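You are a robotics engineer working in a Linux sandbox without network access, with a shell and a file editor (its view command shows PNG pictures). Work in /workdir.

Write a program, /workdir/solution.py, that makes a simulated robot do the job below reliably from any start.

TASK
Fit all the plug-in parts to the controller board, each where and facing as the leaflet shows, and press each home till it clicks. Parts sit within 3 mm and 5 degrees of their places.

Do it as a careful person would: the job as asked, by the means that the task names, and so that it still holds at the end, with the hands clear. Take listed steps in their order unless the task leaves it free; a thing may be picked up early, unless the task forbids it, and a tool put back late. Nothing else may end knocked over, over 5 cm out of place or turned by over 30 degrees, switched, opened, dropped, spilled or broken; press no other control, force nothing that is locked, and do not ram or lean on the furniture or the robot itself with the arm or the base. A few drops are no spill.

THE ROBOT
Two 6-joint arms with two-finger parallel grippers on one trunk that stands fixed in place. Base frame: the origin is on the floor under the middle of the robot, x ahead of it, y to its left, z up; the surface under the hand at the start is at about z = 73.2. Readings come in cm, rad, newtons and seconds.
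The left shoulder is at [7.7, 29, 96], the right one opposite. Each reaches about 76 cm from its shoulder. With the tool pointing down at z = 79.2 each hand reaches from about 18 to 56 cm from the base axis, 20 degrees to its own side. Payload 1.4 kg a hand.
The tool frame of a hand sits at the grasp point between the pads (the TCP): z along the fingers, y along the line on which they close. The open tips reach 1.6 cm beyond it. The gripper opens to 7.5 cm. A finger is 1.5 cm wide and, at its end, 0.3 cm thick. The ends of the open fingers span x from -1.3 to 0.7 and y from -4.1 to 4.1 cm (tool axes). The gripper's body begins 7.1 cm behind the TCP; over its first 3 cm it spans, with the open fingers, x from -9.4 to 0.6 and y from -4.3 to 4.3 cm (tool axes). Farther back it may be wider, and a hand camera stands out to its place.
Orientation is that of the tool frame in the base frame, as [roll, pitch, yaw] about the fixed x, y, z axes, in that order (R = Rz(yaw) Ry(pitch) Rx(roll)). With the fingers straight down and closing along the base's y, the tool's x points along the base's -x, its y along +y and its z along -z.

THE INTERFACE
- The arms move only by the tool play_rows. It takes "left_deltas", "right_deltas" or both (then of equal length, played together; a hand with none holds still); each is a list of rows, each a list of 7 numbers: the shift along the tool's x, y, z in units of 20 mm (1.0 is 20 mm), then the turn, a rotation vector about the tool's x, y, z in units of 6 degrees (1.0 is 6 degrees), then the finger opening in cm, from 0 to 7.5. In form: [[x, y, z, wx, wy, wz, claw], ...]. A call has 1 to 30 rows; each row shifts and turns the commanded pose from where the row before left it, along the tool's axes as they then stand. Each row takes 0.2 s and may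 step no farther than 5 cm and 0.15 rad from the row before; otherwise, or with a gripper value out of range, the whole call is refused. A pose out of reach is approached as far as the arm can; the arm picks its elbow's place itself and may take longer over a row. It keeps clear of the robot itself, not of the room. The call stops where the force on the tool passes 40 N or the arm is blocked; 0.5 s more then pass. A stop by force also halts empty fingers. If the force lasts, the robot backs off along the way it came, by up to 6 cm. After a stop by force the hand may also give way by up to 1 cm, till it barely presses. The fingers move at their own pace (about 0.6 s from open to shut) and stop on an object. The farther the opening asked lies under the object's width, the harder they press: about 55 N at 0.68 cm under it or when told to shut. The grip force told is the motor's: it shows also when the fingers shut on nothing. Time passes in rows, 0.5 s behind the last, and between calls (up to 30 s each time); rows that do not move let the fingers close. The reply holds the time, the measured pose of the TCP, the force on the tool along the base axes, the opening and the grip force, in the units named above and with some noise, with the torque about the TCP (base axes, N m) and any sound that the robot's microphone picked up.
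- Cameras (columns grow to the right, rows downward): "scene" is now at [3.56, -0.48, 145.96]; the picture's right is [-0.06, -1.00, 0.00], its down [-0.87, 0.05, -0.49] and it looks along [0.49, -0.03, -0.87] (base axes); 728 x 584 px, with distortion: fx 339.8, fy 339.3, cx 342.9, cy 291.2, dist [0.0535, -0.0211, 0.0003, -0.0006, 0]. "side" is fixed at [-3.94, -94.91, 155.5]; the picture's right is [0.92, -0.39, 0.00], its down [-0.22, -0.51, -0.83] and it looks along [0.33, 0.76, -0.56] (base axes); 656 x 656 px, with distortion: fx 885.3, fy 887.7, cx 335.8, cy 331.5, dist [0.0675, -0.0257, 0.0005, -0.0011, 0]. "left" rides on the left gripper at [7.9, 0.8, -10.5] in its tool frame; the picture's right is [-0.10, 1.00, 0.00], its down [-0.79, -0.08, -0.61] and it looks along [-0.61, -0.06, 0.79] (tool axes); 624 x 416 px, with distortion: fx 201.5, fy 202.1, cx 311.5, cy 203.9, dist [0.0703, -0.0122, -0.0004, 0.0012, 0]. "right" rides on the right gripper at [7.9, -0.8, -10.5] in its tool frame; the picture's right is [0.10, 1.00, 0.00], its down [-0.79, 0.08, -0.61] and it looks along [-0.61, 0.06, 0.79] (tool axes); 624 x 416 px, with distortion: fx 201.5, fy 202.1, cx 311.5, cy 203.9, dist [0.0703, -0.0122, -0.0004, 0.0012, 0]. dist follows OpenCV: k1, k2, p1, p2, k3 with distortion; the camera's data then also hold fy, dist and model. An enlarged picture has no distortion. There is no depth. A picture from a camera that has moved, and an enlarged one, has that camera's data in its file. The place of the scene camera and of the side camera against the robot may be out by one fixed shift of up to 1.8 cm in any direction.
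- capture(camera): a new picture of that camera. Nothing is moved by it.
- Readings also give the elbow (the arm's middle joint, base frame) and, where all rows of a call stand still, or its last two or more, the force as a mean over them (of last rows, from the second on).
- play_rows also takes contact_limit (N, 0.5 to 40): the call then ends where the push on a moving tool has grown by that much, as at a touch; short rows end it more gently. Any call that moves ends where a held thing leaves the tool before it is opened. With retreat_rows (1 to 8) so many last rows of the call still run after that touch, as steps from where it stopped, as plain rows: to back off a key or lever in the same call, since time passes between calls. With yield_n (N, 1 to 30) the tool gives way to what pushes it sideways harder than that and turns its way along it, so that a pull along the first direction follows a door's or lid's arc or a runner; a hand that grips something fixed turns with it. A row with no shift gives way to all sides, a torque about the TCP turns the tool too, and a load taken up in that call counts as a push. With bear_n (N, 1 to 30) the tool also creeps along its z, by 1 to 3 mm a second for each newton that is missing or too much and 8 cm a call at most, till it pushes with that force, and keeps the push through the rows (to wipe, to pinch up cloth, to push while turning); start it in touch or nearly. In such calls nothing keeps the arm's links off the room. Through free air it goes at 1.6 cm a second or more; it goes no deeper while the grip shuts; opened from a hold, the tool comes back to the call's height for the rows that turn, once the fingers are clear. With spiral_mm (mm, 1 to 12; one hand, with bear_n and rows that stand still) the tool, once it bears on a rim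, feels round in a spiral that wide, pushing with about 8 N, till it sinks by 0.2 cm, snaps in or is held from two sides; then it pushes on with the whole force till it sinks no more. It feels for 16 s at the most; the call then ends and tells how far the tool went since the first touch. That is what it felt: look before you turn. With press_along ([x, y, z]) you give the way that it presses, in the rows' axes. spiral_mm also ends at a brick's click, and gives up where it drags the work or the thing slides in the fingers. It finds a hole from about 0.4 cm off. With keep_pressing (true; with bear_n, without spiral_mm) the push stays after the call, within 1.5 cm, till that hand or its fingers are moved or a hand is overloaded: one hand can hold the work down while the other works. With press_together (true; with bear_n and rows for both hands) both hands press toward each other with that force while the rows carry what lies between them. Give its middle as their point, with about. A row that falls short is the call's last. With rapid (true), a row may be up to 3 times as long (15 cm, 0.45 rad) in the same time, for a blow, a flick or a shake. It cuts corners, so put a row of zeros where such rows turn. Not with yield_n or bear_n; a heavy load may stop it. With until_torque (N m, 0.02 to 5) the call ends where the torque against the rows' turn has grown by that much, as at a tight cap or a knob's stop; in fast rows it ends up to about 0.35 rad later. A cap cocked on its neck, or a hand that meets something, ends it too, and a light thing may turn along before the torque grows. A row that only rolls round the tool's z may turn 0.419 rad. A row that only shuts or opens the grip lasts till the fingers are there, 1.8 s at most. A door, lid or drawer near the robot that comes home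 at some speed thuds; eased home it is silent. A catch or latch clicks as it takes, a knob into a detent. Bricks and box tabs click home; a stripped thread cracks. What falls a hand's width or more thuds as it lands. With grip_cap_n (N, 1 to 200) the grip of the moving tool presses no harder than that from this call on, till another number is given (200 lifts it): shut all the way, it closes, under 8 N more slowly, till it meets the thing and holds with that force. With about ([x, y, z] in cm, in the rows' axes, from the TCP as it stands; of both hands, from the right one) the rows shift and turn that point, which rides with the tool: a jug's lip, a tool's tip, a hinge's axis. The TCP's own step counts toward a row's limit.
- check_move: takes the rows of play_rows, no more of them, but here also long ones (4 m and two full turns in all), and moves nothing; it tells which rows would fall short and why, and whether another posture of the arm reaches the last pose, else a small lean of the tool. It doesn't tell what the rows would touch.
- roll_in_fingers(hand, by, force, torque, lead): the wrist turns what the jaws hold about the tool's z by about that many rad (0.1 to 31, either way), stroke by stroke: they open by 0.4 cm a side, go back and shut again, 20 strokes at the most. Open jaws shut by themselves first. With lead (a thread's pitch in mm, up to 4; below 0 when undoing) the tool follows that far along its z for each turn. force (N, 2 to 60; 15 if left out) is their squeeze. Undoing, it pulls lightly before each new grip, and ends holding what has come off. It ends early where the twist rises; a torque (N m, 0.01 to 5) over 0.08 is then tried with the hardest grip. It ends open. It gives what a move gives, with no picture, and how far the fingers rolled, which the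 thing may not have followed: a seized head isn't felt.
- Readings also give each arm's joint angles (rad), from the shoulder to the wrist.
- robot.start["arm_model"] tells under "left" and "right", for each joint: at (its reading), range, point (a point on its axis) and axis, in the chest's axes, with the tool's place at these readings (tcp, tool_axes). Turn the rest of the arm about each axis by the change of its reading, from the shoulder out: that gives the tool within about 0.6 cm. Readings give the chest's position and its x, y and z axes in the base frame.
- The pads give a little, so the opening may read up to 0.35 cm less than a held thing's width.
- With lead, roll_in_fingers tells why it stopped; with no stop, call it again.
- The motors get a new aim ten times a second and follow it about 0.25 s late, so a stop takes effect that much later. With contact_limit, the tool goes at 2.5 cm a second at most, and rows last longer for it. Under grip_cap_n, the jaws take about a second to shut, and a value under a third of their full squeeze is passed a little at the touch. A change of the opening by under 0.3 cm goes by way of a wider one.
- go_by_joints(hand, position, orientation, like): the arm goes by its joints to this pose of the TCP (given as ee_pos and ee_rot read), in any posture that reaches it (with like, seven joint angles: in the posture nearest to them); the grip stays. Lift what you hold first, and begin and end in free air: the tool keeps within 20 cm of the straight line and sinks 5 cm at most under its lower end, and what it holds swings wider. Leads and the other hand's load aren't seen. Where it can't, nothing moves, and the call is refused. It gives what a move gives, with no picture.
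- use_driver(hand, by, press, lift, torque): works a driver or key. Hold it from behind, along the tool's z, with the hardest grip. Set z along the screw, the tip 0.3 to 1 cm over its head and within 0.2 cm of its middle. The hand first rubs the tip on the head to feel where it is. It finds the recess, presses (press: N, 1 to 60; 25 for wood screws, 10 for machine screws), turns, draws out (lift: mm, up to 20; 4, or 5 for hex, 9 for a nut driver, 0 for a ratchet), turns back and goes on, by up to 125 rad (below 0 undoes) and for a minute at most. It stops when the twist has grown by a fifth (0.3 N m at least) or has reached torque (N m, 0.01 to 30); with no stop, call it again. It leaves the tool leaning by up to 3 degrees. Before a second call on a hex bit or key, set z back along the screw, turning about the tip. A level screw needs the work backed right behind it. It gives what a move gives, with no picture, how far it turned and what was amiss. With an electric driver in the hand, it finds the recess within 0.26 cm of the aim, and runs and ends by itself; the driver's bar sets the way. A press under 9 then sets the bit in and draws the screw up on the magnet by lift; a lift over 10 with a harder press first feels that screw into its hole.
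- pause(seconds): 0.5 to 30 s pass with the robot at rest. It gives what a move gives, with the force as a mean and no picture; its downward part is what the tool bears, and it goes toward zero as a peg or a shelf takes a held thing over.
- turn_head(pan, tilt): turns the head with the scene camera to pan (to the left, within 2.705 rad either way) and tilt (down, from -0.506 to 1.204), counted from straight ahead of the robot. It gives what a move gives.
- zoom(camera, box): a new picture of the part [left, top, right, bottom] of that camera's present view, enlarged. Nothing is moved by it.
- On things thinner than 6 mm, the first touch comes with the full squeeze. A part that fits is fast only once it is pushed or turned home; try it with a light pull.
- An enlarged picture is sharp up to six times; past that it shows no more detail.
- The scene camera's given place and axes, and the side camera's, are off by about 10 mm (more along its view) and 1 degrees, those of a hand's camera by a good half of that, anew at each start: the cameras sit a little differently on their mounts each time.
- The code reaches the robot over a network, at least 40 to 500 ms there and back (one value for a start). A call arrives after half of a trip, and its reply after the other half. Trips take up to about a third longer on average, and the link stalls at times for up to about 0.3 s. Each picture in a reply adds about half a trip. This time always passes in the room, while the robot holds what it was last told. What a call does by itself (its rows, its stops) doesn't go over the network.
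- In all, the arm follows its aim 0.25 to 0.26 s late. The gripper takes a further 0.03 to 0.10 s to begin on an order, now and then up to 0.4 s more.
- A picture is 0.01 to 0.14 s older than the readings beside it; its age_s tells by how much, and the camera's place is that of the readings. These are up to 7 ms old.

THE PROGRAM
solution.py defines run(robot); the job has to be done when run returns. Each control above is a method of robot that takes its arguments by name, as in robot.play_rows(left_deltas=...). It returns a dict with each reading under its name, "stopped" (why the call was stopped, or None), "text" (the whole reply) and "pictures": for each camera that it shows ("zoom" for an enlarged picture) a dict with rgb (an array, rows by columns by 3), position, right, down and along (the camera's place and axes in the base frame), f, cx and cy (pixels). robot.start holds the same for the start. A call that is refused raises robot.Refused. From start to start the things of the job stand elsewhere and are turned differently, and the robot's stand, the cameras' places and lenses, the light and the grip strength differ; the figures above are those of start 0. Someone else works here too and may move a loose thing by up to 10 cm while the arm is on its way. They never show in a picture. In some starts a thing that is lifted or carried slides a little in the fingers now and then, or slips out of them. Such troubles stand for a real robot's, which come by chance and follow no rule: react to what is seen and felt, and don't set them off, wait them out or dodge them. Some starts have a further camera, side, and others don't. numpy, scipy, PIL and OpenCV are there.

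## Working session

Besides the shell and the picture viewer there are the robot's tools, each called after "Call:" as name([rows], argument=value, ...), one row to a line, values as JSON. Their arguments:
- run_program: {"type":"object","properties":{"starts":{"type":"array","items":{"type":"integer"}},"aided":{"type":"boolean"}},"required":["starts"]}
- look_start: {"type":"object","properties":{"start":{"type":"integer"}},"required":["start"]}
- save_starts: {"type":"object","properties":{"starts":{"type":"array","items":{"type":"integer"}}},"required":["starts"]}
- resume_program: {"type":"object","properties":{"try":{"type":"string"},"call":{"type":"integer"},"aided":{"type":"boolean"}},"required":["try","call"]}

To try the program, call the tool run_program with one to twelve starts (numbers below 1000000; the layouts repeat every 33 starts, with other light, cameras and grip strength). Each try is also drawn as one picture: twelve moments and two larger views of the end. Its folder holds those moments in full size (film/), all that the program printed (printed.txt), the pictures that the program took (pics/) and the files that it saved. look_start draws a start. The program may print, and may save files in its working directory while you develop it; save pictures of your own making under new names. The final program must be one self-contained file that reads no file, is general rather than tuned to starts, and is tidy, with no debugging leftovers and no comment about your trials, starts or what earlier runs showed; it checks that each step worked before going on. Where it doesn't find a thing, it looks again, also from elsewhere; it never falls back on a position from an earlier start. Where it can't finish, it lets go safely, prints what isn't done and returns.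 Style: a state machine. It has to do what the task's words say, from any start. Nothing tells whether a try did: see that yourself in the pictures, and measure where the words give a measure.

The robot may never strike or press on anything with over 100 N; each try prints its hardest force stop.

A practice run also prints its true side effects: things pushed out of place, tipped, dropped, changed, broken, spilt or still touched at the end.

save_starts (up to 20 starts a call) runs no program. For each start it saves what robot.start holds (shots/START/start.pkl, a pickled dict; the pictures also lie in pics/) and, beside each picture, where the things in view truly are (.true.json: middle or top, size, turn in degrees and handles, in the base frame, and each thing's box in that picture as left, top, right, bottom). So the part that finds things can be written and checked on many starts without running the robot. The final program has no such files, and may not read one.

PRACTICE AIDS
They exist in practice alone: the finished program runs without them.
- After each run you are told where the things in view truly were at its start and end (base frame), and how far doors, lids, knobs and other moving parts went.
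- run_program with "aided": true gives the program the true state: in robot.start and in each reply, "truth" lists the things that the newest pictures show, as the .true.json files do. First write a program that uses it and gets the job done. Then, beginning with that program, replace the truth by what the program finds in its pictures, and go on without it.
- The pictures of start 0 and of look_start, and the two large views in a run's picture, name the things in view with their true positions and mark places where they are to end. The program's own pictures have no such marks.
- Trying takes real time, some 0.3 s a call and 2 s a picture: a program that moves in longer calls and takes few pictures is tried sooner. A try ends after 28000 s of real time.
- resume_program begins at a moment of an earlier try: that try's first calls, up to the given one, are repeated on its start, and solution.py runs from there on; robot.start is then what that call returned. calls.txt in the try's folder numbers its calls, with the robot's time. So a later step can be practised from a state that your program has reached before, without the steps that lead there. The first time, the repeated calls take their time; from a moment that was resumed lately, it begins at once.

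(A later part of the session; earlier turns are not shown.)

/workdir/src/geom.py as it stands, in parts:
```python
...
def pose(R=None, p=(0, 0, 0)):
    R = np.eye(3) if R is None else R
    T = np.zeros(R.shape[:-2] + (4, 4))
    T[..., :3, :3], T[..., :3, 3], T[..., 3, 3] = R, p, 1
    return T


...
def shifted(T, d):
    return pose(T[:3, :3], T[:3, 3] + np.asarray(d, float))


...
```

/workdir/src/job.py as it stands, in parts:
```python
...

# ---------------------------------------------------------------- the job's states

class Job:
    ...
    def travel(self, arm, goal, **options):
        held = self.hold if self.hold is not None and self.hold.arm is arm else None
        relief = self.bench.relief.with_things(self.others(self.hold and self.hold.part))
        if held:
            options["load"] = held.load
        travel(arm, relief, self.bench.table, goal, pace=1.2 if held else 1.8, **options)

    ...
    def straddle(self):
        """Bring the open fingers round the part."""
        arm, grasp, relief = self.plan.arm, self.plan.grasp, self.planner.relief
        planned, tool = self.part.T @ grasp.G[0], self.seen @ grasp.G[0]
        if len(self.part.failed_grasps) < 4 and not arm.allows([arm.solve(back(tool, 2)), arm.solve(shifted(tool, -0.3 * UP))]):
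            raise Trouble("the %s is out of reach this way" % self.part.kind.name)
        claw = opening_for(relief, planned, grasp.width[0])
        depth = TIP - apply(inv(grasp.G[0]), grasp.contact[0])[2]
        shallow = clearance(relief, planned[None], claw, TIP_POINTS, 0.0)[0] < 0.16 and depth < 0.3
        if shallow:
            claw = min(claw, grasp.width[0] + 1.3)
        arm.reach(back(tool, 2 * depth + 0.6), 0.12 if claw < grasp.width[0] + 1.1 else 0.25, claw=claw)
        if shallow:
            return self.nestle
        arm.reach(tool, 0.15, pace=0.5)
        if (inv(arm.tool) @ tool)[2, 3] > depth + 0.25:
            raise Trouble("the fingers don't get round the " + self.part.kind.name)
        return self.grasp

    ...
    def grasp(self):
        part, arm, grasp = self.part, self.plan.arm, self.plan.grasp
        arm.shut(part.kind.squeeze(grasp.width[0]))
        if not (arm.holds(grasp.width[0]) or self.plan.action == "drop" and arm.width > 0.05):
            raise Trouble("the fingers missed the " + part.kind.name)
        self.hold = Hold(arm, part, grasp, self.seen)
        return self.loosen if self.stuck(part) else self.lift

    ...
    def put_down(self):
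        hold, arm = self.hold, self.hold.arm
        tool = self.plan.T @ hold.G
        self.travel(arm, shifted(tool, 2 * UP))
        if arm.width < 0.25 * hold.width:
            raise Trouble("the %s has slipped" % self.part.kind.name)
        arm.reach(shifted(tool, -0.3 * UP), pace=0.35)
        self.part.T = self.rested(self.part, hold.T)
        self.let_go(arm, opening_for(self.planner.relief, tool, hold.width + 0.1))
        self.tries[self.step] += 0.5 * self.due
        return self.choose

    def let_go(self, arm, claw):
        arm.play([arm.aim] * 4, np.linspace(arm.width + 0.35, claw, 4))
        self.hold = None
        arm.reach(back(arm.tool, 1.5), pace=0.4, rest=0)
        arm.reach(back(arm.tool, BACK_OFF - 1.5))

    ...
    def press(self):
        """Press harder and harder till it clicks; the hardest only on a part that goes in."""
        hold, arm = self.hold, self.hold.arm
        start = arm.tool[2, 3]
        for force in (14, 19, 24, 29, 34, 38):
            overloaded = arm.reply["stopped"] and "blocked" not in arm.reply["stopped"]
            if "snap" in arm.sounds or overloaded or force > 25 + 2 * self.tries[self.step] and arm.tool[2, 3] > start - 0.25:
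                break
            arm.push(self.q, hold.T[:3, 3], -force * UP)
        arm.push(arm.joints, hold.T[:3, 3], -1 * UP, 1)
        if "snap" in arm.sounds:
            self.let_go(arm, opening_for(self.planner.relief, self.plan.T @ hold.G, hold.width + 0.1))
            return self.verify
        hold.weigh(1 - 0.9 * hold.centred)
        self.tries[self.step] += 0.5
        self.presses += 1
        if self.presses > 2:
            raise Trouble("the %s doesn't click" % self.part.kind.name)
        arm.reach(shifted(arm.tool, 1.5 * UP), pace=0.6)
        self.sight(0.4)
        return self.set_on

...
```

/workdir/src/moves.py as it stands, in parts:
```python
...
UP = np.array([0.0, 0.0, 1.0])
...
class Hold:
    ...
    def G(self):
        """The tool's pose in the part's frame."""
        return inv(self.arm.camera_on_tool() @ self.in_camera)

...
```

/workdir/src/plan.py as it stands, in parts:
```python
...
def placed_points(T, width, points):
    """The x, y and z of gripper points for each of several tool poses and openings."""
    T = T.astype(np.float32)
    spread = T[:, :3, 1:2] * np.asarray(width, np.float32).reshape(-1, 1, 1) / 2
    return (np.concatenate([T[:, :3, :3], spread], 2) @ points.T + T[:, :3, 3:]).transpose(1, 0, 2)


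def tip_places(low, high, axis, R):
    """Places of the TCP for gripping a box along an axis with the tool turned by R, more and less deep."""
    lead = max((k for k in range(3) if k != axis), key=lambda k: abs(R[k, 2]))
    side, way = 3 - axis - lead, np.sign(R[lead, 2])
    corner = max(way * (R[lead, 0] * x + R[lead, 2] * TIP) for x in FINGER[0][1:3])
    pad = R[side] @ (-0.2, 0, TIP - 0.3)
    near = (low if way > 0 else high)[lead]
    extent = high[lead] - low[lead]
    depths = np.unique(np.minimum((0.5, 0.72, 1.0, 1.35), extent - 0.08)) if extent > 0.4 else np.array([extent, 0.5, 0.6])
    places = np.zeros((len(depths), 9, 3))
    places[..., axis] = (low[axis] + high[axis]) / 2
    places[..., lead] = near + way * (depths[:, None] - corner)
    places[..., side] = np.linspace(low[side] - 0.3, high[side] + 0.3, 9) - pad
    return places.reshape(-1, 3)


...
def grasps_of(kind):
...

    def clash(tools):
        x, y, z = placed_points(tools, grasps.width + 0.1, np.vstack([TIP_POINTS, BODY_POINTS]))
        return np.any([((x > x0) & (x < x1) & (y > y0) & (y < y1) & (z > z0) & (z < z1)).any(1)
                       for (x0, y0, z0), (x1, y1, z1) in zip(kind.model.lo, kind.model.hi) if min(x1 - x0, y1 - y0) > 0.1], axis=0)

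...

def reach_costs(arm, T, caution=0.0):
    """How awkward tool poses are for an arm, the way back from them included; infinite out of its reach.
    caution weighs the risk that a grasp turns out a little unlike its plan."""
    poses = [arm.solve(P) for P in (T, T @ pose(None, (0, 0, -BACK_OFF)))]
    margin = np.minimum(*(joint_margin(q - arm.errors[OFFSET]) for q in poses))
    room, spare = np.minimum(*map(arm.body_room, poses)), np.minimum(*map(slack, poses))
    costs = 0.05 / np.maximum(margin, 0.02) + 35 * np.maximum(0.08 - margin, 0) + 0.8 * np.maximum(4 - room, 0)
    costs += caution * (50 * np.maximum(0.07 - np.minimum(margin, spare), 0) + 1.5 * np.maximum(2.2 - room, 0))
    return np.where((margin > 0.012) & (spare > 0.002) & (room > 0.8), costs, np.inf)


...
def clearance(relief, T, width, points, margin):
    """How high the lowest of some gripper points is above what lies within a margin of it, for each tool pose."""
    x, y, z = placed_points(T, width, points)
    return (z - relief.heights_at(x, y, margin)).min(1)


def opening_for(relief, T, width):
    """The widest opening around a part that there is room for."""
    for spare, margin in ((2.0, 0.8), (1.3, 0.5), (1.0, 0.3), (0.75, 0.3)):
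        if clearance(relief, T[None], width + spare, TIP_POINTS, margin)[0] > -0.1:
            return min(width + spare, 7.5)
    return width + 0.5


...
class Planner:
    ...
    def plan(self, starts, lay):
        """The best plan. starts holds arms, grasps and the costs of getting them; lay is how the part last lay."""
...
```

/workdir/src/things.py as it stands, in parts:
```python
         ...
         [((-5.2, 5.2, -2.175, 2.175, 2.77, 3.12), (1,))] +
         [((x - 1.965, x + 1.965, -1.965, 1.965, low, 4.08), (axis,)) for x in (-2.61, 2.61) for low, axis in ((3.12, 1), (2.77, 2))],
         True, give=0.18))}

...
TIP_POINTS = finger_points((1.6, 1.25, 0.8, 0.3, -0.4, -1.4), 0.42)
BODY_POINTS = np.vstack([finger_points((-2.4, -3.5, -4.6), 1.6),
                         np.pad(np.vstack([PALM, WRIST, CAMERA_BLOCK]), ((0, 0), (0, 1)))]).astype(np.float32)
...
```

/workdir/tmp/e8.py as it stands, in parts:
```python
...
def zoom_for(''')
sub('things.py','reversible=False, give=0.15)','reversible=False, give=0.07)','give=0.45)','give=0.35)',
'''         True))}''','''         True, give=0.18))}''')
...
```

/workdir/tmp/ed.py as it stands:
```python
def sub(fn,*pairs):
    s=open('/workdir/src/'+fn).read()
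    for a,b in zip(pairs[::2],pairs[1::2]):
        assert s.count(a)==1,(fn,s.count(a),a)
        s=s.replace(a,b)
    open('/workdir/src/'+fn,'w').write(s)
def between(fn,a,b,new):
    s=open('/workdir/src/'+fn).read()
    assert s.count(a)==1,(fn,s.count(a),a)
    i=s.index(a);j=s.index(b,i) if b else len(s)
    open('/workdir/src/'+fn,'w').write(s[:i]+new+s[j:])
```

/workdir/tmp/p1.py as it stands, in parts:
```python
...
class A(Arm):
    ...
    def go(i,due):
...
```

```bash
cd /workdir && python - <<'E'
exec(open('tmp/ed.py').read())
sub('things.py','''         [((x - 1.965, x + 1.965, -1.965, 1.965, low, 4.08), (axis,)) for x in (-2.61, 2.61) for low, axis in ((3.12, 1), (2.77, 2))],
''','''         [((x - 1.965, x + 1.965, -1.965, 1.965, low, 4.08), axes) for x in (-2.61, 2.61) for low, axes in ((3.12, (0, 1)), (2.77, (2,)))],
''')
between('plan.py','''
    def clash(tools):''','def reach_costs','''    grasps.cost += 0.3 * clash(kind.model, grasps.G @ pose(None, (0, 0, 0.3)), grasps.width + 0.1)
    grasps.cost += 0.5 * clash(kind.model, grasps.G, grasps.width + 2.0)
    return grasps[~clash(kind.model, grasps.G, grasps.width + 0.1)]


''')
sub('plan.py','''def tip_places(low''','''def clash(model, G, width):
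    """Whether the gripper would be inside a part, for each of several poses in the part's frame and openings."""
    x, y, z = placed_points(G, width, np.vstack([TIP_POINTS, BODY_POINTS]))
    return np.any([((x > x0) & (x < x1) & (y > y0) & (y < y1) & (z > z0) & (z < z1)).any(1)
                   for (x0, y0, z0), (x1, y1, z1) in zip(model.lo, model.hi) if min(x1 - x0, y1 - y0) > 0.1], axis=0)


def tip_places(low''')
between('plan.py','def opening_for','# ------','''def opening_for(relief, model, T, G, width):
    """The widest opening that there is room for, around a part at the pose T with the tool at G in its frame."""
    for spare, margin in ((2.0, 0.8), (1.3, 0.5), (1.0, 0.3), (0.75, 0.3)):
        behind = clash(model, G[None], width + spare + 0.8)[0] and not clash(model, G[None], width + 0.6)[0]
        if clearance(relief, (T @ G)[None], width + spare, TIP_POINTS, margin)[0] > -0.1 and not behind:
            return min(width + spare, 7.5)
    return width + 0.5


''')
sub('job.py','claw = opening_for(relief, planned, grasp.width[0])','claw = opening_for(relief, self.part.model, self.part.T, grasp.G[0], grasp.width[0])',
'''        self.let_go(arm, opening_for(self.planner.relief, tool, hold.width + 0.1))
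''','''        self.let_go(arm, self.opening())
''','''            self.let_go(arm, opening_for(self.planner.relief, self.plan.T @ hold.G, hold.width + 0.1))
''','''            self.let_go(arm, self.opening())
''','''    def let_go(self, arm, claw):
''','''    def opening(self):
        """How far the fingers may open with the held part where it is planned to go."""
        return opening_for(self.planner.relief, self.part.model, self.plan.T, self.hold.G, self.hold.width + 0.1)

    def let_go(self, arm, claw):
''','''        tool = self.plan.T @ hold.G
        self.travel(arm, shifted(tool, 2 * UP))
''','''        tool = self.plan.T @ hold.G
        self.travel(arm, shifted(tool, 2 * UP))
''')
E
sed -n 8,60p tmp/p1.py | cut -c1-240
```

```text
def gs(g):
    f=int(g.family[0]);ph=(f%48//2)*15;ph-=360*(ph>180)
    return '%s%+d%s tip%s c%.2f'%('xyz?'[f//48],ph,'-+'[f%2],apply(g.G[0],[-.09,0,1.6]).round(1).tolist(),g.cost[0])
def ps(p):
    if not np.isfinite(p.cost): return 'NONE'
    return '%.1f %s %s %s'%(p.cost,p.arm.hand[0],gs(p.grasp),p.action)+(' > '+gs(p.taken)+' gap %.2f %.1f'%tuple(gripper_gaps(p.grasp,p.taken,P)[0,0] for P in (TIP_POINTS,BODY_POINTS)) if p.action=='pass' else '')+(' %s z%.1f'%(p.T[:2,3].ro
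if __name__=='__main__':
  t0=time.time();print([len(grasps_of(k)) for k in KINDS.values()],len(TIP_POINTS),len(BODY_POINTS),time.time()-t0)
  for s in map(int,sys.argv[1:]):
    p,cam,b=bench_of(s);parts=[Part(KINDS[k]) for _,k,_ in STEPS]
    for q,T in zip(parts,pickle.load(open(f'/workdir/tmp/found{s}.pkl','rb'))): q.T=T
    def seats(i): 
        S=b.board.T@pose(None,STEPS[i][2]);return [S]+[S@pose(rz(np.pi))]*parts[i].kind.reversible
    def go(i,due):
        q=parts[i]
        for n in range(4):
            t0=time.time();pl=Planner(arms,b,q,[o for o in parts if o is not q],seats(i),due);P=pl.pick_up();o=ps(P)
            while P.action=='pass' and len(o)<300: P=pl.carry_on(P.taker,P.taken,q.T);o+=' | '+ps(P)[:6]+str(P.action)
            print(s,STEPS[i][0],'' if due else 'aside','%.1fs'%(time.time()-t0),o)
            if not np.isfinite(P.cost): q.T=seats(i)[0] if due else q.T;return
            q.T=P.T
            if P.action=='fit' or not due: return
    for i,q in enumerate(parts):
        c=apply(inv(b.board.T)@q.T,q.model.corners)
        if ((np.abs(c[:,0])<9.3)&(np.abs(c[:,1])<6.4)).any(): go(i,False)
    for i in range(13): go(i,True)
arms[0].partner,arms[1].partner=arms[::-1]
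```

```bash
cd /workdir; ls; ls src tmp | head -100; wc -l src/*.py
```

```text
build.py
crop.py
dump.py
f1.py
k1.py
k2.py
k3.py
k4.py
kin_test.py
lg.sh
loc.py
ls.sh
mb.py
mb2.py
mh.py
mkdev.sh
mont.py
mp.py
pics
runs
shots
solution.py
src
start0
stats.py
t1.py
t2.py
t3.py
t4.py
t5.py
t6.py
tmp
tr.py
view.py
src:
__pycache__
arms.py
dev.py
devlib.py
devs.py
exp2.py
explib.py
finder.py
geom.py
job.py
moves.py
plan.py
scene.py
things.py
vision.py

tmp:
a.jpg
b.jpg
board.pkl
board2.pkl
body.pkl
built.py
c.jpg
cases.py
ck.py
ck2.py
d1.py
d2.py
d3.py
d4.py
d5.py
d6.py
d7.py
d8.py
d9.py
e1.py
e10.py
e11.py
e12.py
e2.py
e3.py
e4.py
e40.py
e41.py
e5.py
e6.py
e7.py
e8.py
e9.py
ed.py
f5.py
f6.py
ff.py
found0.pkl
found1.pkl
found10.pkl
found11.pkl
found13.pkl
found17.pkl
found2.pkl
found27.pkl
found3.pkl
found4.pkl
found5.pkl
found6.pkl
found7.pkl
found8.pkl
found9.pkl
g1.py
h1.py
h2.py
h3.py
h4.py
h5.py
h6.py
h7.py
k1.pkl
lag.py
m.jpg
m1.jpg
m2.jpg
mv.py
mv2.py
o1
o1.txt
o2
o2.txt
p.png
p1.py
p2.py
p3.py
p4.py
p5.py
p6.py
p7.py
p8.py
q1.py
rel.py
   349 src/arms.py
   103 src/dev.py
    59 src/devlib.py
    18 src/devs.py
    55 src/exp2.py
    46 src/explib.py
   287 src/finder.py
   165 src/geom.py
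   564 src/job.py
   315 src/moves.py
   396 src/plan.py
   188 src/scene.py
   248 src/things.py
   305 src/vision.py
  3098 total
```

```bash
cd /workdir; cat src/job.py
```

```text
from moves import *

# ---------------------------------------------------------------- the job's states

class Job:
    """Each state does one step, checks it and gives the next state."""

    TRIES, STROKES = 18, 70

    def __init__(self, robot):
        self.robot = robot
        self.arms = [Arm(robot, hand) for hand in SIDE]
        self.arms[0].partner, self.arms[1].partner = self.arms[::-1]
        self.loose = [Part(KINDS[name]) for _, name, _ in STEPS]
        self.fitted, self.given_up = {}, set()
        self.tries = [0] * len(STEPS)
        self.bench = self.calibration = self.board_model = self.head_view = None
        self.step = self.part = self.due = self.planner = self.plan = self.hold = self.seen = None
        self.gains = self.q = self.presses = None

    def run(self):
        state = self.begin
        while state is not None:
            try:
                state = state()
            except Trouble as trouble:
                print("Trying again:", trouble)
                state = self.recover

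    # ------------------------------------------------------------ helpers

    def others(self, part):
        return [p for p in self.loose + list(self.fitted.values()) if p is not part and p.T is not None]

    def seats(self, step):
        seat = self.bench.board.T @ pose(None, STEPS[step][2])
        return [seat, seat @ pose(rz(math.pi))][:1 + KINDS[STEPS[step][1]].reversible]

    def step_of(self, part):
        """The first open step for a part's kind."""
        return next(k for k, step in enumerate(STEPS) if step[1] == part.kind.name and k not in self.fitted)

    def planner_for(self, part, due, without=None):
        others = [p for p in self.others(part) if p is not without]
        return Planner(self.arms, self.bench, part, others, self.seats(self.step_of(part)), due)

    def travel(self, arm, goal, **options):
        held = self.hold if self.hold is not None and self.hold.arm is arm else None
        relief = self.bench.relief.with_things(self.others(self.hold and self.hold.part))
        if held:
            options["load"] = held.load
        travel(arm, relief, self.bench.table, goal, pace=1.2 if held else 1.8, **options)

    def parked(self, arm):
        return np.abs(arm.joints - PARK).max() < 0.2

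    def park(self, arm):
        if not self.parked(arm):
            self.travel(arm, forward(arm.hand, PARK), rest=0)
        if arm.adrift and self.parked(arm):
            arm.jump(PARK)

    def over_board(self, part, margin):
        P = apply(inv(self.bench.board.T) @ part.T, part.model.points(*part.model.edge_points(0.5)[:2]))
        return bool(np.all(np.abs(P[:, :2]) < BOARD.hi[0, :2] + margin, axis=1).any())

    def stuck(self, part):
        """Whether a part reaches both over and under the board."""
        heights = apply(part.T, part.model.corners)[:, 2] - self.bench.board.T[2, 3]
        return self.over_board(part, 0.1) and heights.min() < -0.5 and heights.max() > 0

    def rested(self, part, T):
        """A pose as a hand sees it, brought to the height of what the part lies on."""
        corners = apply(T, part.model.corners)
        gap, height = (corners[:, 2] - self.bench.relief.at(corners)).min(), corners[:, 2].min() - self.bench.table
        if abs(gap) > 0.55:
            in_the_open = self.bench.relief.at(corners, 0.3).max() < self.bench.table + 0.1
            gap = height if in_the_open else min(height, 0)
        return shifted(T, -UP * gap)

    def check_hold(self):
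        hold, model = self.hold, self.part.model
        if not hold.see(hold.arm.look(apply(hold.T, model.centre), zoom_for(model, 15))):
            raise Trouble("the %s isn't in the fingers as it should be" % self.part.kind.name)

    def survey(self):
        """Take the head camera's enlarged picture of the bench and find the board in it."""
        for pan, tilt in ((0.0, 1.05), (0.0, 0.95), (0.25, 1.1), (-0.25, 1.1)):
            self.robot.turn_head(pan=pan, tilt=tilt)
            lens, tiles = self.robot.start["pictures"]["scene"], []
            half = np.array(lens["rgb"].shape[1::-1]) / SURVEY_F / 2
            for middle in itertools.product((-0.6, -0.19, 0.22, 0.63), (-0.135, 0.2)):
                frame = np.concatenate([middle - half, middle + half]) * lens["f"] + [lens["cx"], lens["cy"]] * 2
                tiles.append(Picture.of(self.robot.zoom(camera="scene", box=frame.round().astype(int).tolist())["pictures"]["zoom"]))
            picture = stitch(tiles)
            board = find_board(picture) if self.head_view is None else self.board_again(picture)
            if board.support > 0.4:
                if self.head_view is None:
                    self.gains = white_gains(picture, board.T)
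                picture.balance(self.gains)
                self.head_view = picture, board.T
                return True
        return False

    def board_again(self, picture):
        earlier, C = self.head_view
        return find_near(self.board_model, picture, inv(picture.T) @ earlier.T @ C, 12, prior=information(0.01, 0.5), pixels=4.0)

    # ------------------------------------------------------------ getting ready

    def begin(self):
        for arm in self.arms:
            arm.jump(PARK)
        if not self.survey():
            print("The board is not to be seen.")
            return self.finish
        picture, C = self.head_view
        T = picture.T @ C
        board = pose(rz(math.atan2(T[1, 0], T[0, 0])), (*T[:2, 3], TABLE_GUESS + BOARD_HEIGHT))
        self.bench, self.board_model = Bench(picture, board @ inv(C), board), BOARD
        self.calibration = Calibration(self.arms, board)
        return self.calibrate

    def calibrate(self):
        """Learn each arm's errors from views of the board."""
        for arm in self.arms:
            good, gains = 0, []
            for k, view in enumerate(views_of(arm, self.bench.relief, self.bench.board.T[:3, 3], 27)):
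                self.travel(arm, view, rest=2)
                picture = arm.look(None, 2.4)
                if k == 0:
                    arm.find_fingers([picture])
                    arm.add_fingers(picture)
                turns = (0,) if good > 1 else (0, -0.06, 0.06, -0.12, 0.12)
                got = find_near(BOARD, picture, inv(arm.camera()) @ self.calibration.board, 30 if good > 1 else 90, turns)
                if got.support > 0.5:
                    self.calibration.add(arm, picture, got)
                    gains.append(white_gains(picture, got.T))
                    good += 1
                if good == 4:
                    break
            arm.gains = np.median([g for g in gains if g is not None] or [1.0], axis=0)
            self.park(arm)
        self.calibration.fix_board()
        picture, C = self.head_view
        self.bench = Bench(picture, self.calibration.board @ inv(C), self.calibration.board)
        return self.find_parts

    def look_around(self):
        for arm in self.arms:
            self.park(arm)
        self.survey()
        return self.find_parts

    def find_parts(self):
        """Keep the loose parts that still lie where they were, and search for the others."""
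        picture, C = self.head_view
        sweep = Sweep(picture, self.bench.board.T @ inv(C), self.bench, list(self.fitted.values()), 85.0)
        for part in self.loose:
            if part.T is not None and not sweep.confirm(part):
                part.T = None
        missing = [part for part in self.loose if part.T is None]
        sweep.find(missing)
        for part in missing:
            part.T = part.T if part.T is None else self.rested(part, part.T)
        return self.choose

    def search(self):
        """Look over the bench from close by for a part that the head's camera hasn't found."""
        self.tries[self.step] += 2
        part = next(p for p in self.loose if p.kind.name == STEPS[self.step][1])
        board, table = self.bench.board.T, self.bench.table
        places = [np.array([x, y, table]) for x, y in grid((26, board[1, 3] - 40), (63, board[1, 3] + 41), 18).reshape(-1, 2)]
        last = part.misses[-1][0] if part.misses else self.bench.foams[0].middle if self.bench.foams else board[:3, 3]
        while places:
            place = places.pop(int(np.argmin([np.linalg.norm(p - last) for p in places])))
            arm = self.arms[int(place[1] < 0)]
            for view in views_of(arm, self.bench.relief, place, 24)[:1]:
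                self.park(arm.partner)
                self.travel(arm, view, claw=7.5, rest=2)
                sweep = Sweep(arm.look(place, 2.4), arm.camera(), self.bench, self.others(part), 26.0)
                if not sweep.find([part]) and part.score > Sweep.SURE:
                    part.T = self.rested(part, part.T)
                    return self.choose
                part.T = None
        part.misses = part.misses[-1:]
        return self.look_around

    # ------------------------------------------------------------ choosing

    def choose(self):
        """First clear the board of loose parts, then take the leaflet's next step."""
        open_steps = [k for k in range(len(STEPS)) if k not in self.fitted and k not in self.given_up]
        if not open_steps:
            return self.finish
        self.step = open_steps[0]
        name, kind, _ = STEPS[self.step]
        if self.tries[self.step] >= self.TRIES:
            self.given_up.add(self.step)
            return self.choose
        placed = [part for part in self.loose if part.T is not None]
        in_the_way = [part for part in placed if self.over_board(part, 0.5) and part.moves < 6]
        if in_the_way:
            self.part, self.due = max(in_the_way, key=lambda p: p.middle[2] - 9 * self.stuck(p) - 3 * p.moves), False
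            self.part.moves += 1
            return self.approach
        parts = [part for part in placed if part.kind.name == kind]
        if not parts:
            return self.search
        self.part, self.due = min(parts, key=lambda p: self.planner_for(p, True).pick_up().cost), True
        return self.approach

    def plan_pick(self, ready=None):
        """The plan for the chosen part, liking the arm that is ready; if there is none, one for the part in its way."""
        def bias(arm, grasps):
            tools, costs = self.part.T @ grasps.G, 0.0
            if self.stuck(self.part):
                off_centre = np.linalg.norm(apply(self.part.T, grasps.contact)[:, :2] - self.part.middle[:2], axis=1)
                costs = 8 * (1 + tools[:, 2, 2]) + 2 * off_centre + 2 * grasps.cost + 3 * (np.abs(arm.solve(tools)[:, 5]) > 1.6)
            views = tools[:, :3] @ np.append(CAMERA_PLACE - (0, 0, BACK_OFF), 1) - self.part.middle
            for eye in self.part.missed_from(self.part.middle):
                costs = costs + 5 * np.maximum(views @ unit(eye - self.part.middle) / np.linalg.norm(views, axis=1), 0) ** 12
            return costs + 1.5 * (ready is not None) * ((arm is not ready) | ~alike(tools, back(arm.tool, -BACK_OFF)))

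        self.planner = self.planner_for(self.part, self.due)
        plan = self.planner.pick_up(bias)
        if plan.cost < np.inf:
            return plan
        near = [p for p in self.others(self.part) if p in self.loose and p.moves < 6]
        for blocker in sorted(near, key=lambda p: np.linalg.norm(p.middle - self.part.middle) - p.model.radius):
            if self.planner_for(self.part, self.due, blocker).pick_up().cost < np.inf:
                planner = self.planner_for(blocker, False)
                plan = planner.pick_up()
                if plan.cost < np.inf:
                    self.part, self.due, self.planner = blocker, False, planner
                    blocker.moves += 1
                    return plan
        return self.planner.snatch()

    # ------------------------------------------------------------ picking up

    def approach(self):
        """Bring a hand before the part and look at it from there, till the grasp suits what is seen."""
        self.plan = self.plan_pick()
        for _ in range(4):
            if self.plan.cost == np.inf:
                self.part.T = None
                raise Trouble("no way to pick up the " + self.part.kind.name)
            part, arm, grasp = self.part, self.plan.arm, self.plan.grasp
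            self.park(arm.partner)
            self.travel(arm, back(part.T @ grasp.G[0], BACK_OFF), claw=min(grasp.width[0] + 2.0, 7.5), rest=2)
            self.seen = locate(arm, part, self.bench, self.others(part))
            if self.seen is None:
                part.misses.append((part.middle, arm.camera()[:3, 3]))
                part.T = self.plan = None
                raise Trouble("the %s isn't where it was" % part.kind.name)
            height = apply(self.rested(part, self.seen), part.model.centre)[2]
            self.seen = at_height(arm.camera(), self.seen, part.model.centre, height, 0.5)
            drift = (apply(self.seen, part.model.centre) - part.middle) * (1, 1, 0)
            unmoved = np.linalg.norm(drift) < 1.0 and angle_between(self.seen, part.T) < 0.3
            part.T = self.rested(part, shifted(self.seen, -drift * unmoved))
            self.plan = self.plan_pick(arm)
            if self.part is part and self.plan.arm is arm and alike(part.T @ self.plan.grasp.G, back(arm.tool, -BACK_OFF))[0]:
                return self.straddle
        raise Trouble("no steady view of the " + self.part.kind.name)

    def straddle(self):
        """Bring the open fingers round the part."""
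        arm, grasp, relief = self.plan.arm, self.plan.grasp, self.planner.relief
        planned, tool = self.part.T @ grasp.G[0], self.seen @ grasp.G[0]
        if len(self.part.failed_grasps) < 4 and not arm.allows([arm.solve(back(tool, 2)), arm.solve(shifted(tool, -0.3 * UP))]):
            raise Trouble("the %s is out of reach this way" % self.part.kind.name)
        claw = opening_for(relief, self.part.model, self.part.T, grasp.G[0], grasp.width[0])
        depth = TIP - apply(inv(grasp.G[0]), grasp.contact[0])[2]
        shallow = clearance(relief, planned[None], claw, TIP_POINTS, 0.0)[0] < 0.16 and depth < 0.3
        if shallow:
            claw = min(claw, grasp.width[0] + 1.3)
        arm.reach(back(tool, 2 * depth + 0.6), 0.12 if claw < grasp.width[0] + 1.1 else 0.25, claw=claw)
        if shallow:
            return self.nestle
        arm.reach(tool, 0.15, pace=0.5)
        if (inv(arm.tool) @ tool)[2, 3] > depth + 0.25:
            raise Trouble("the fingers don't get round the " + self.part.kind.name)
        return self.grasp

    def nestle(self):
        """Set the fingertips down beside a thin part, and shift them till the picture shows them at the right place."""
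        def lowest(tool):
            return placed_points(tool[None], arm.claw, TIP_POINTS)[2].min()

        part, arm, grasp, tips = self.part, self.plan.arm, self.plan.grasp, pose(None, (0, 0, TIP))
        centre, planned = part.model.centre, part.T @ grasp.G[0]
        floor = max(lowest(planned) - max(clearance(self.planner.relief, planned[None], arm.claw, TIP_POINTS, 0.0)[0], 0), self.bench.table)
        for attempt, tolerance in enumerate((0.3, 0.3, 0.4) if self.plan.action in ("put", "drop") else (0.14, 0.14, 0.2, 0.3, 0.4)):
            if attempt:
                arm.reach(shifted(self.seen @ grasp.G[0], 0.6 * UP), 0.3, pace=0.5)
            land(arm, tips, self.seen @ grasp.G[0] @ tips, 1.0)
            drift = (apply(self.seen, centre) - part.middle) * (1, 1, 0)
            picture, V = arm.look(apply(self.seen, centre), zoom_for(part.model, 14)), inv(arm.camera())
            picture.blockers += [(thing.model, V @ shifted(thing.T, drift)) for thing in [self.bench.board] + self.others(part)]
            got = find_near(part.model, picture, V @ self.seen, 25, prior=information(0.03, 0.2))
            if got.support < 0.33:
                break
            seen, gap = arm.camera() @ got.T, lowest(arm.tool) - floor
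            beside = abs((inv(seen @ grasp.G[0] @ tips) @ arm.tool @ tips)[1, 3]) < (arm.claw - grasp.width[0]) / 2
            if beside and gap > 0.7:
                raise Trouble("the fingers don't get down beside the " + part.kind.name)
            self.seen = at_height(arm.camera(), seen, centre, part.middle[2] + gap * (beside or gap < 0.3))
            if beside and abs((inv(self.seen @ grasp.G[0] @ tips) @ arm.tool @ tips)[0, 3]) < tolerance:
                break
        arm.push(arm.joints, apply(arm.tool, tips[:3, 3]), -0.5 * UP, 0)
        return self.grasp

    def grasp(self):
        part, arm, grasp = self.part, self.plan.arm, self.plan.grasp
        arm.shut(part.kind.squeeze(grasp.width[0]))
        if not (arm.holds(grasp.width[0]) or self.plan.action == "drop" and arm.width > 0.05):
            raise Trouble("the fingers missed the " + part.kind.name)
        self.hold = Hold(arm, part, grasp, self.seen)
        return self.loosen if self.stuck(part) else self.lift

    def lift(self):
        hold, arm, board = self.hold, self.hold.arm, self.bench.board.T
        start = arm.tool
        if self.plan.action == "drop" and not hold.strokes and self.over_board(self.part, 0.3) and self.part.middle[2] < board[2, 3]:
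            beyond = apply(inv(board), self.part.middle)[:2]
            k = int(np.argmax(np.abs(beyond) - BOARD.hi[0, :2]))
            arm.reach(shifted(start, 1.2 * np.sign(beyond[k]) * board[:3, k] + 0.3 * UP), pace=0.4)
        arm.reach(shifted(arm.tool, 3.5 * UP), pace=0.6)
        if arm.tool[2, 3] > start[2, 3] + 1.2:
            return self.put_down if self.plan.action == "drop" else self.inspect
        if self.over_board(self.part, 0.5) and hold.strokes < self.STROKES:
            return self.loosen
        arm.push(arm.joints, hold.T[:3, 3], 0 * UP, 1)
        self.part.T, self.hold = hold.T, None
        raise Trouble("the %s doesn't come up" % self.part.kind.name)

    def loosen(self):
        """Walk a part that is stuck in the board out over its edge, twisting it to and fro under a push."""
        hold, arm, board = self.hold, self.hold.arm, self.bench.board.T
        size = np.linalg.norm(self.part.model.high[:2])
        way = WayOut(self.planner.relief, board, size)
        tool, contact = arm.tool, apply(inv(hold.G), hold.grasp.contact[0])
        start = here = apply(tool, contact)
        while hold.strokes < self.STROKES:
            q = arm.solve(shifted(turned(tool, UP * 0.33 * (-1) ** hold.strokes, start), (*(here - start)[:2], 0)))
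            heading = board[:3, :3] @ way.heading(apply(inv(board), here))
            beyond = (np.abs(apply(inv(board), here)[:2]) - BOARD.hi[0, :2]).max()
            arm.push(q, here, 7 * heading + 8 * UP if beyond > 0 else 12 * heading)
            hold.strokes += 1
            before, here = here, apply(arm.tool, contact)
            if arm.width < 0.6 * hold.width:
                self.part.T = self.hold = None
                raise Trouble("the fingers have slipped off the " + self.part.kind.name)
            if here[2] > start[2] + 0.7 or np.linalg.norm(here - before) > 1.8 or beyond > size + 0.3:
                break
        return self.lift

    def inspect(self):
        """See how the part lies in the fingers."""
        self.check_hold()
        return self.decide

    def decide(self):
        hold = self.hold
        self.plan = self.planner.carry_on(hold.arm, hold.present_grasp, hold.lay)
        if self.plan.cost == np.inf or self.tries[self.step] >= self.TRIES:
            raise Trouble("no way on with the " + self.part.kind.name)
        return {"fit": self.align, "put": self.put_down, "pass": self.meet}[self.plan.action]

    # ------------------------------------------------------------ putting down and passing on

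    def put_down(self):
        hold, arm = self.hold, self.hold.arm
        tool = self.plan.T @ hold.G
        self.travel(arm, shifted(tool, 2 * UP))
        if arm.width < 0.25 * hold.width:
            raise Trouble("the %s has slipped" % self.part.kind.name)
        arm.reach(shifted(tool, -0.3 * UP), pace=0.35)
        self.part.T = self.rested(self.part, hold.T)
        self.let_go(arm, self.opening())
        self.tries[self.step] += 0.5 * self.due
        return self.choose

    def opening(self):
        """How far the fingers may open with the held part where it is planned to go."""
        return opening_for(self.planner.relief, self.part.model, self.plan.T, self.hold.G, self.hold.width + 0.1)

    def let_go(self, arm, claw):
        arm.play([arm.aim] * 4, np.linspace(arm.width + 0.35, claw, 4))
        self.hold = None
        arm.reach(back(arm.tool, 1.5), pace=0.4, rest=0)
        arm.reach(back(arm.tool, BACK_OFF - 1.5))

    def meet(self):
        """Hold the part out and bring the other hand before it."""
        hold, giver, taker, taken = self.hold, self.plan.arm, self.plan.taker, self.plan.taken
        self.part.passes.append((self.plan.grasp.family[0], taken.family[0]))
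        self.tries[self.step] += 0.3
        self.travel(giver, self.plan.T @ hold.G)
        self.check_hold()
        self.seen = hold.T
        if not taker.allows([taker.solve(back(self.seen @ taken.G[0], distance)) for distance in (10, BACK_OFF, 2, -0.6)]):
            return self.meet_otherwise
        self.travel(taker, back(self.seen @ taken.G[0], BACK_OFF), claw=min(taken.width[0] + TAKER_SPARE, 7.5), rest=2)
        return self.take

    def meet_otherwise(self):
        self.park(self.plan.taker)
        return self.decide

    def take(self):
        """Close in on the part by sight and grip it. Its distance is seen least well, so a further try varies that."""
        hold, taker, taken, model = self.hold, self.plan.taker, self.plan.taken, self.part.model
        depth, claw = TIP - apply(inv(taken.G[0]), taken.contact[0])[2], taker.claw
        for farther in (0.08, 0.4, -0.25):
            for reach, distance in ((1.2, 2 * depth + 0.7), (0.4, 0.0)):
                picture = taker.look(apply(self.seen, model.centre), zoom_for(model, 17))
                got = passed_in(picture, inv(taker.camera()) @ self.seen, hold, reach)
                if got.support < 0.33:
                    break
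                self.seen = taker.camera() @ shifted(got.T, farther * unit(apply(got.T, model.centre)))
                taker.reach(back(self.seen @ taken.G[0], distance), 0.15, pace=0.5)
            miss = apply(taker.tool, (0, 0, TIP)) - apply(self.seen @ taken.G[0], (0, 0, TIP))
            if got.support >= 0.33 and np.linalg.norm(miss) < 0.45:
                taker.shut(self.part.kind.squeeze(taken.width[0]))
                if taker.holds(taken.width[0], 0.15):
                    return self.hand_over
                taker.grip(claw)
            taker.reach(back(self.seen @ taken.G[0], 3.0), pace=0.6)
            self.check_hold()
        return self.meet_otherwise

    def hand_over(self):
        hold, giver = self.hold, self.plan.arm
        passed = Hold(self.plan.taker, self.part, self.plan.taken, self.seen)
        passed.lay = hold.lay
        self.let_go(giver, hold.width + GIVER_SPARE + 0.1)
        self.hold = passed
        self.park(giver)
        return self.inspect

    # ------------------------------------------------------------ fitting

    def sight(self, reach):
        """Look at the held part and the board together, and note the pose of the part's seat as this arm sees it."""
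        hold, arm, model = self.hold, self.hold.arm, self.part.model
        picture = arm.look((apply(hold.T, model.centre) + 2 * self.plan.T[:3, 3]) / 3, zoom_for(model, 16))
        if not hold.see(picture):
            raise Trouble("the %s has slipped" % self.part.kind.name)
        C = inv(arm.camera()) @ self.seen @ inv(self.plan.T) @ self.bench.board.T
        got = board_in(self.board_model, picture, C, apply(inv(self.bench.board.T), self.plan.T[:3, 3]), reach)
        if got.support < 0.3:
            raise Trouble("the board is hidden")
        self.seen = arm.camera() @ got.T @ inv(self.bench.board.T) @ self.plan.T

    def align(self):
        hold, arm, kind = self.hold, self.hold.arm, self.part.kind
        self.seen, self.presses = self.plan.T, 0
        if kind.squeeze(hold.width) < FULL_GRIP:
            arm.shut(FULL_GRIP)
        above = self.seen @ pose(None, UP * (kind.depth + 1.8))
        self.travel(arm, above @ hold.G, rest=2)
        if np.linalg.norm((hold.T - above)[:3, 3]) > 1.7:
            raise Trouble("the hand doesn't get over the socket")
        self.sight(0.8)
        return self.set_on

    def set_on(self):
        """Set the pins lightly on the socket, again and again till the picture shows them in its mouth."""
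        hold, arm, kind = self.hold, self.hold.arm, self.part.kind
        for attempt in range(10):
            if angle_between(hold.G, self.plan.grasp.G[0]) > 0.2:
                self.tries[self.step] += 1
                return self.decide
            rim, arm.sounds = self.seen @ pose(None, UP * kind.depth), ""
            arm.reach(shifted(rim, 0.5 * UP) @ hold.G, 0.35, pace=0.5)
            self.q = land(arm, inv(hold.G), rim, np.linalg.norm(kind.feet, axis=1).max())
            self.sight(0.4)
            if hold.touches(self.seen @ pose(None, UP * kind.depth)) > 0.35 or "snap" in arm.sounds:
                return self.press
            arm.reach(shifted(arm.tool, 1.0 * UP), pace=0.6, rest=0)
        raise Trouble("the %s doesn't find its socket" % kind.name)

    def press(self):
        """Press harder and harder till it clicks; the hardest only on a part that goes in."""
        hold, arm = self.hold, self.hold.arm
        start = arm.tool[2, 3]
        for force in (14, 19, 24, 29, 34, 38):
            overloaded = arm.reply["stopped"] and "blocked" not in arm.reply["stopped"]
            if "snap" in arm.sounds or overloaded or force > 25 + 2 * self.tries[self.step] and arm.tool[2, 3] > start - 0.25:
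                break
            arm.push(self.q, hold.T[:3, 3], -force * UP)
        arm.push(arm.joints, hold.T[:3, 3], -1 * UP, 1)
        if "snap" in arm.sounds:
            self.let_go(arm, self.opening())
            return self.verify
        hold.weigh(1 - 0.9 * hold.centred)
        self.tries[self.step] += 0.5
        self.presses += 1
        if self.presses > 2:
            raise Trouble("the %s doesn't click" % self.part.kind.name)
        arm.reach(shifted(arm.tool, 1.5 * UP), pace=0.6)
        self.sight(0.4)
        return self.set_on

    def verify(self):
        """See that the part stays home, facing as it should, with the fingers off it."""
        part, arm, seat = self.part, self.plan.arm, inv(self.bench.board.T) @ self.plan.T
        picture = arm.look(self.seen[:3, 3], zoom_for(part.model, 19))
        C, fingers = inv(arm.camera()) @ self.seen, picture.blockers
        picture.blockers = fingers + [(part.model, C)]
        board = board_in(self.board_model, picture, C @ inv(seat), seat[:3, 3], 0.4).T
        picture.blockers = fingers + [(self.board_model, board)]
        got = find_near(part.model, picture, board @ seat, 8, prior=information(0.03, 0.15))
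        got = turned_round(part.kind, picture, got.T) or got
        off = inv(board @ seat) @ got.T
        part.T = self.plan.T @ off
        if got.support < 0.33 or np.linalg.norm(apply(off, part.kind.feet) - part.kind.feet, axis=1).max() > 0.42:
            raise Trouble("the %s isn't home" % part.kind.name)
        part.T = self.plan.T
        self.loose.remove(part)
        self.fitted[self.step] = part
        self.board_model = board_with([STEPS[k] for k in self.fitted])
        print("Fitted the %s (%s)." % (part.kind.name, STEPS[self.step][0]))
        return self.choose

    # ------------------------------------------------------------ trouble, and the end

    def recover(self):
        """Set down what is held, get the hands clear and look afresh."""
        self.tries[self.step] += 1
        if self.plan is not None and self.plan.arm is not None:
            self.part.failed_grasps.append((self.plan.arm, self.plan.grasp.family[0]))
        if self.hold is not None and self.hold.arm.width < 0.05:
            self.hold = self.part.T = None
        for arm in self.arms:
            if not self.parked(arm) and (self.hold is None or self.hold.arm is not arm):
                arm.grip(min(max(arm.claw, arm.width + 0.7), 7.5))
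                arm.reach(back(arm.tool, 3.5), pace=0.6)
                self.park(arm)
        if self.hold is not None:
            hold, arm = self.hold, self.hold.arm
            arm.reach(shifted(arm.tool, 2.5 * UP))
            self.plan = self.planner.set_down(arm, hold.present_grasp)
            if self.plan.cost < np.inf:
                self.put_down()
            else:
                self.let_go(arm, min(hold.width + 1.5, 7.5))
            self.part.T = None
        self.plan = None
        return self.look_around

    def finish(self):
        if self.bench is not None:
            for arm in self.arms:
                self.park(arm)
        for k, (name, kind, _) in enumerate(STEPS):
            if k not in self.fitted:
                print("Not done: the %s (%s)." % (kind, name))


def run(robot):
    Job(robot).run()
```

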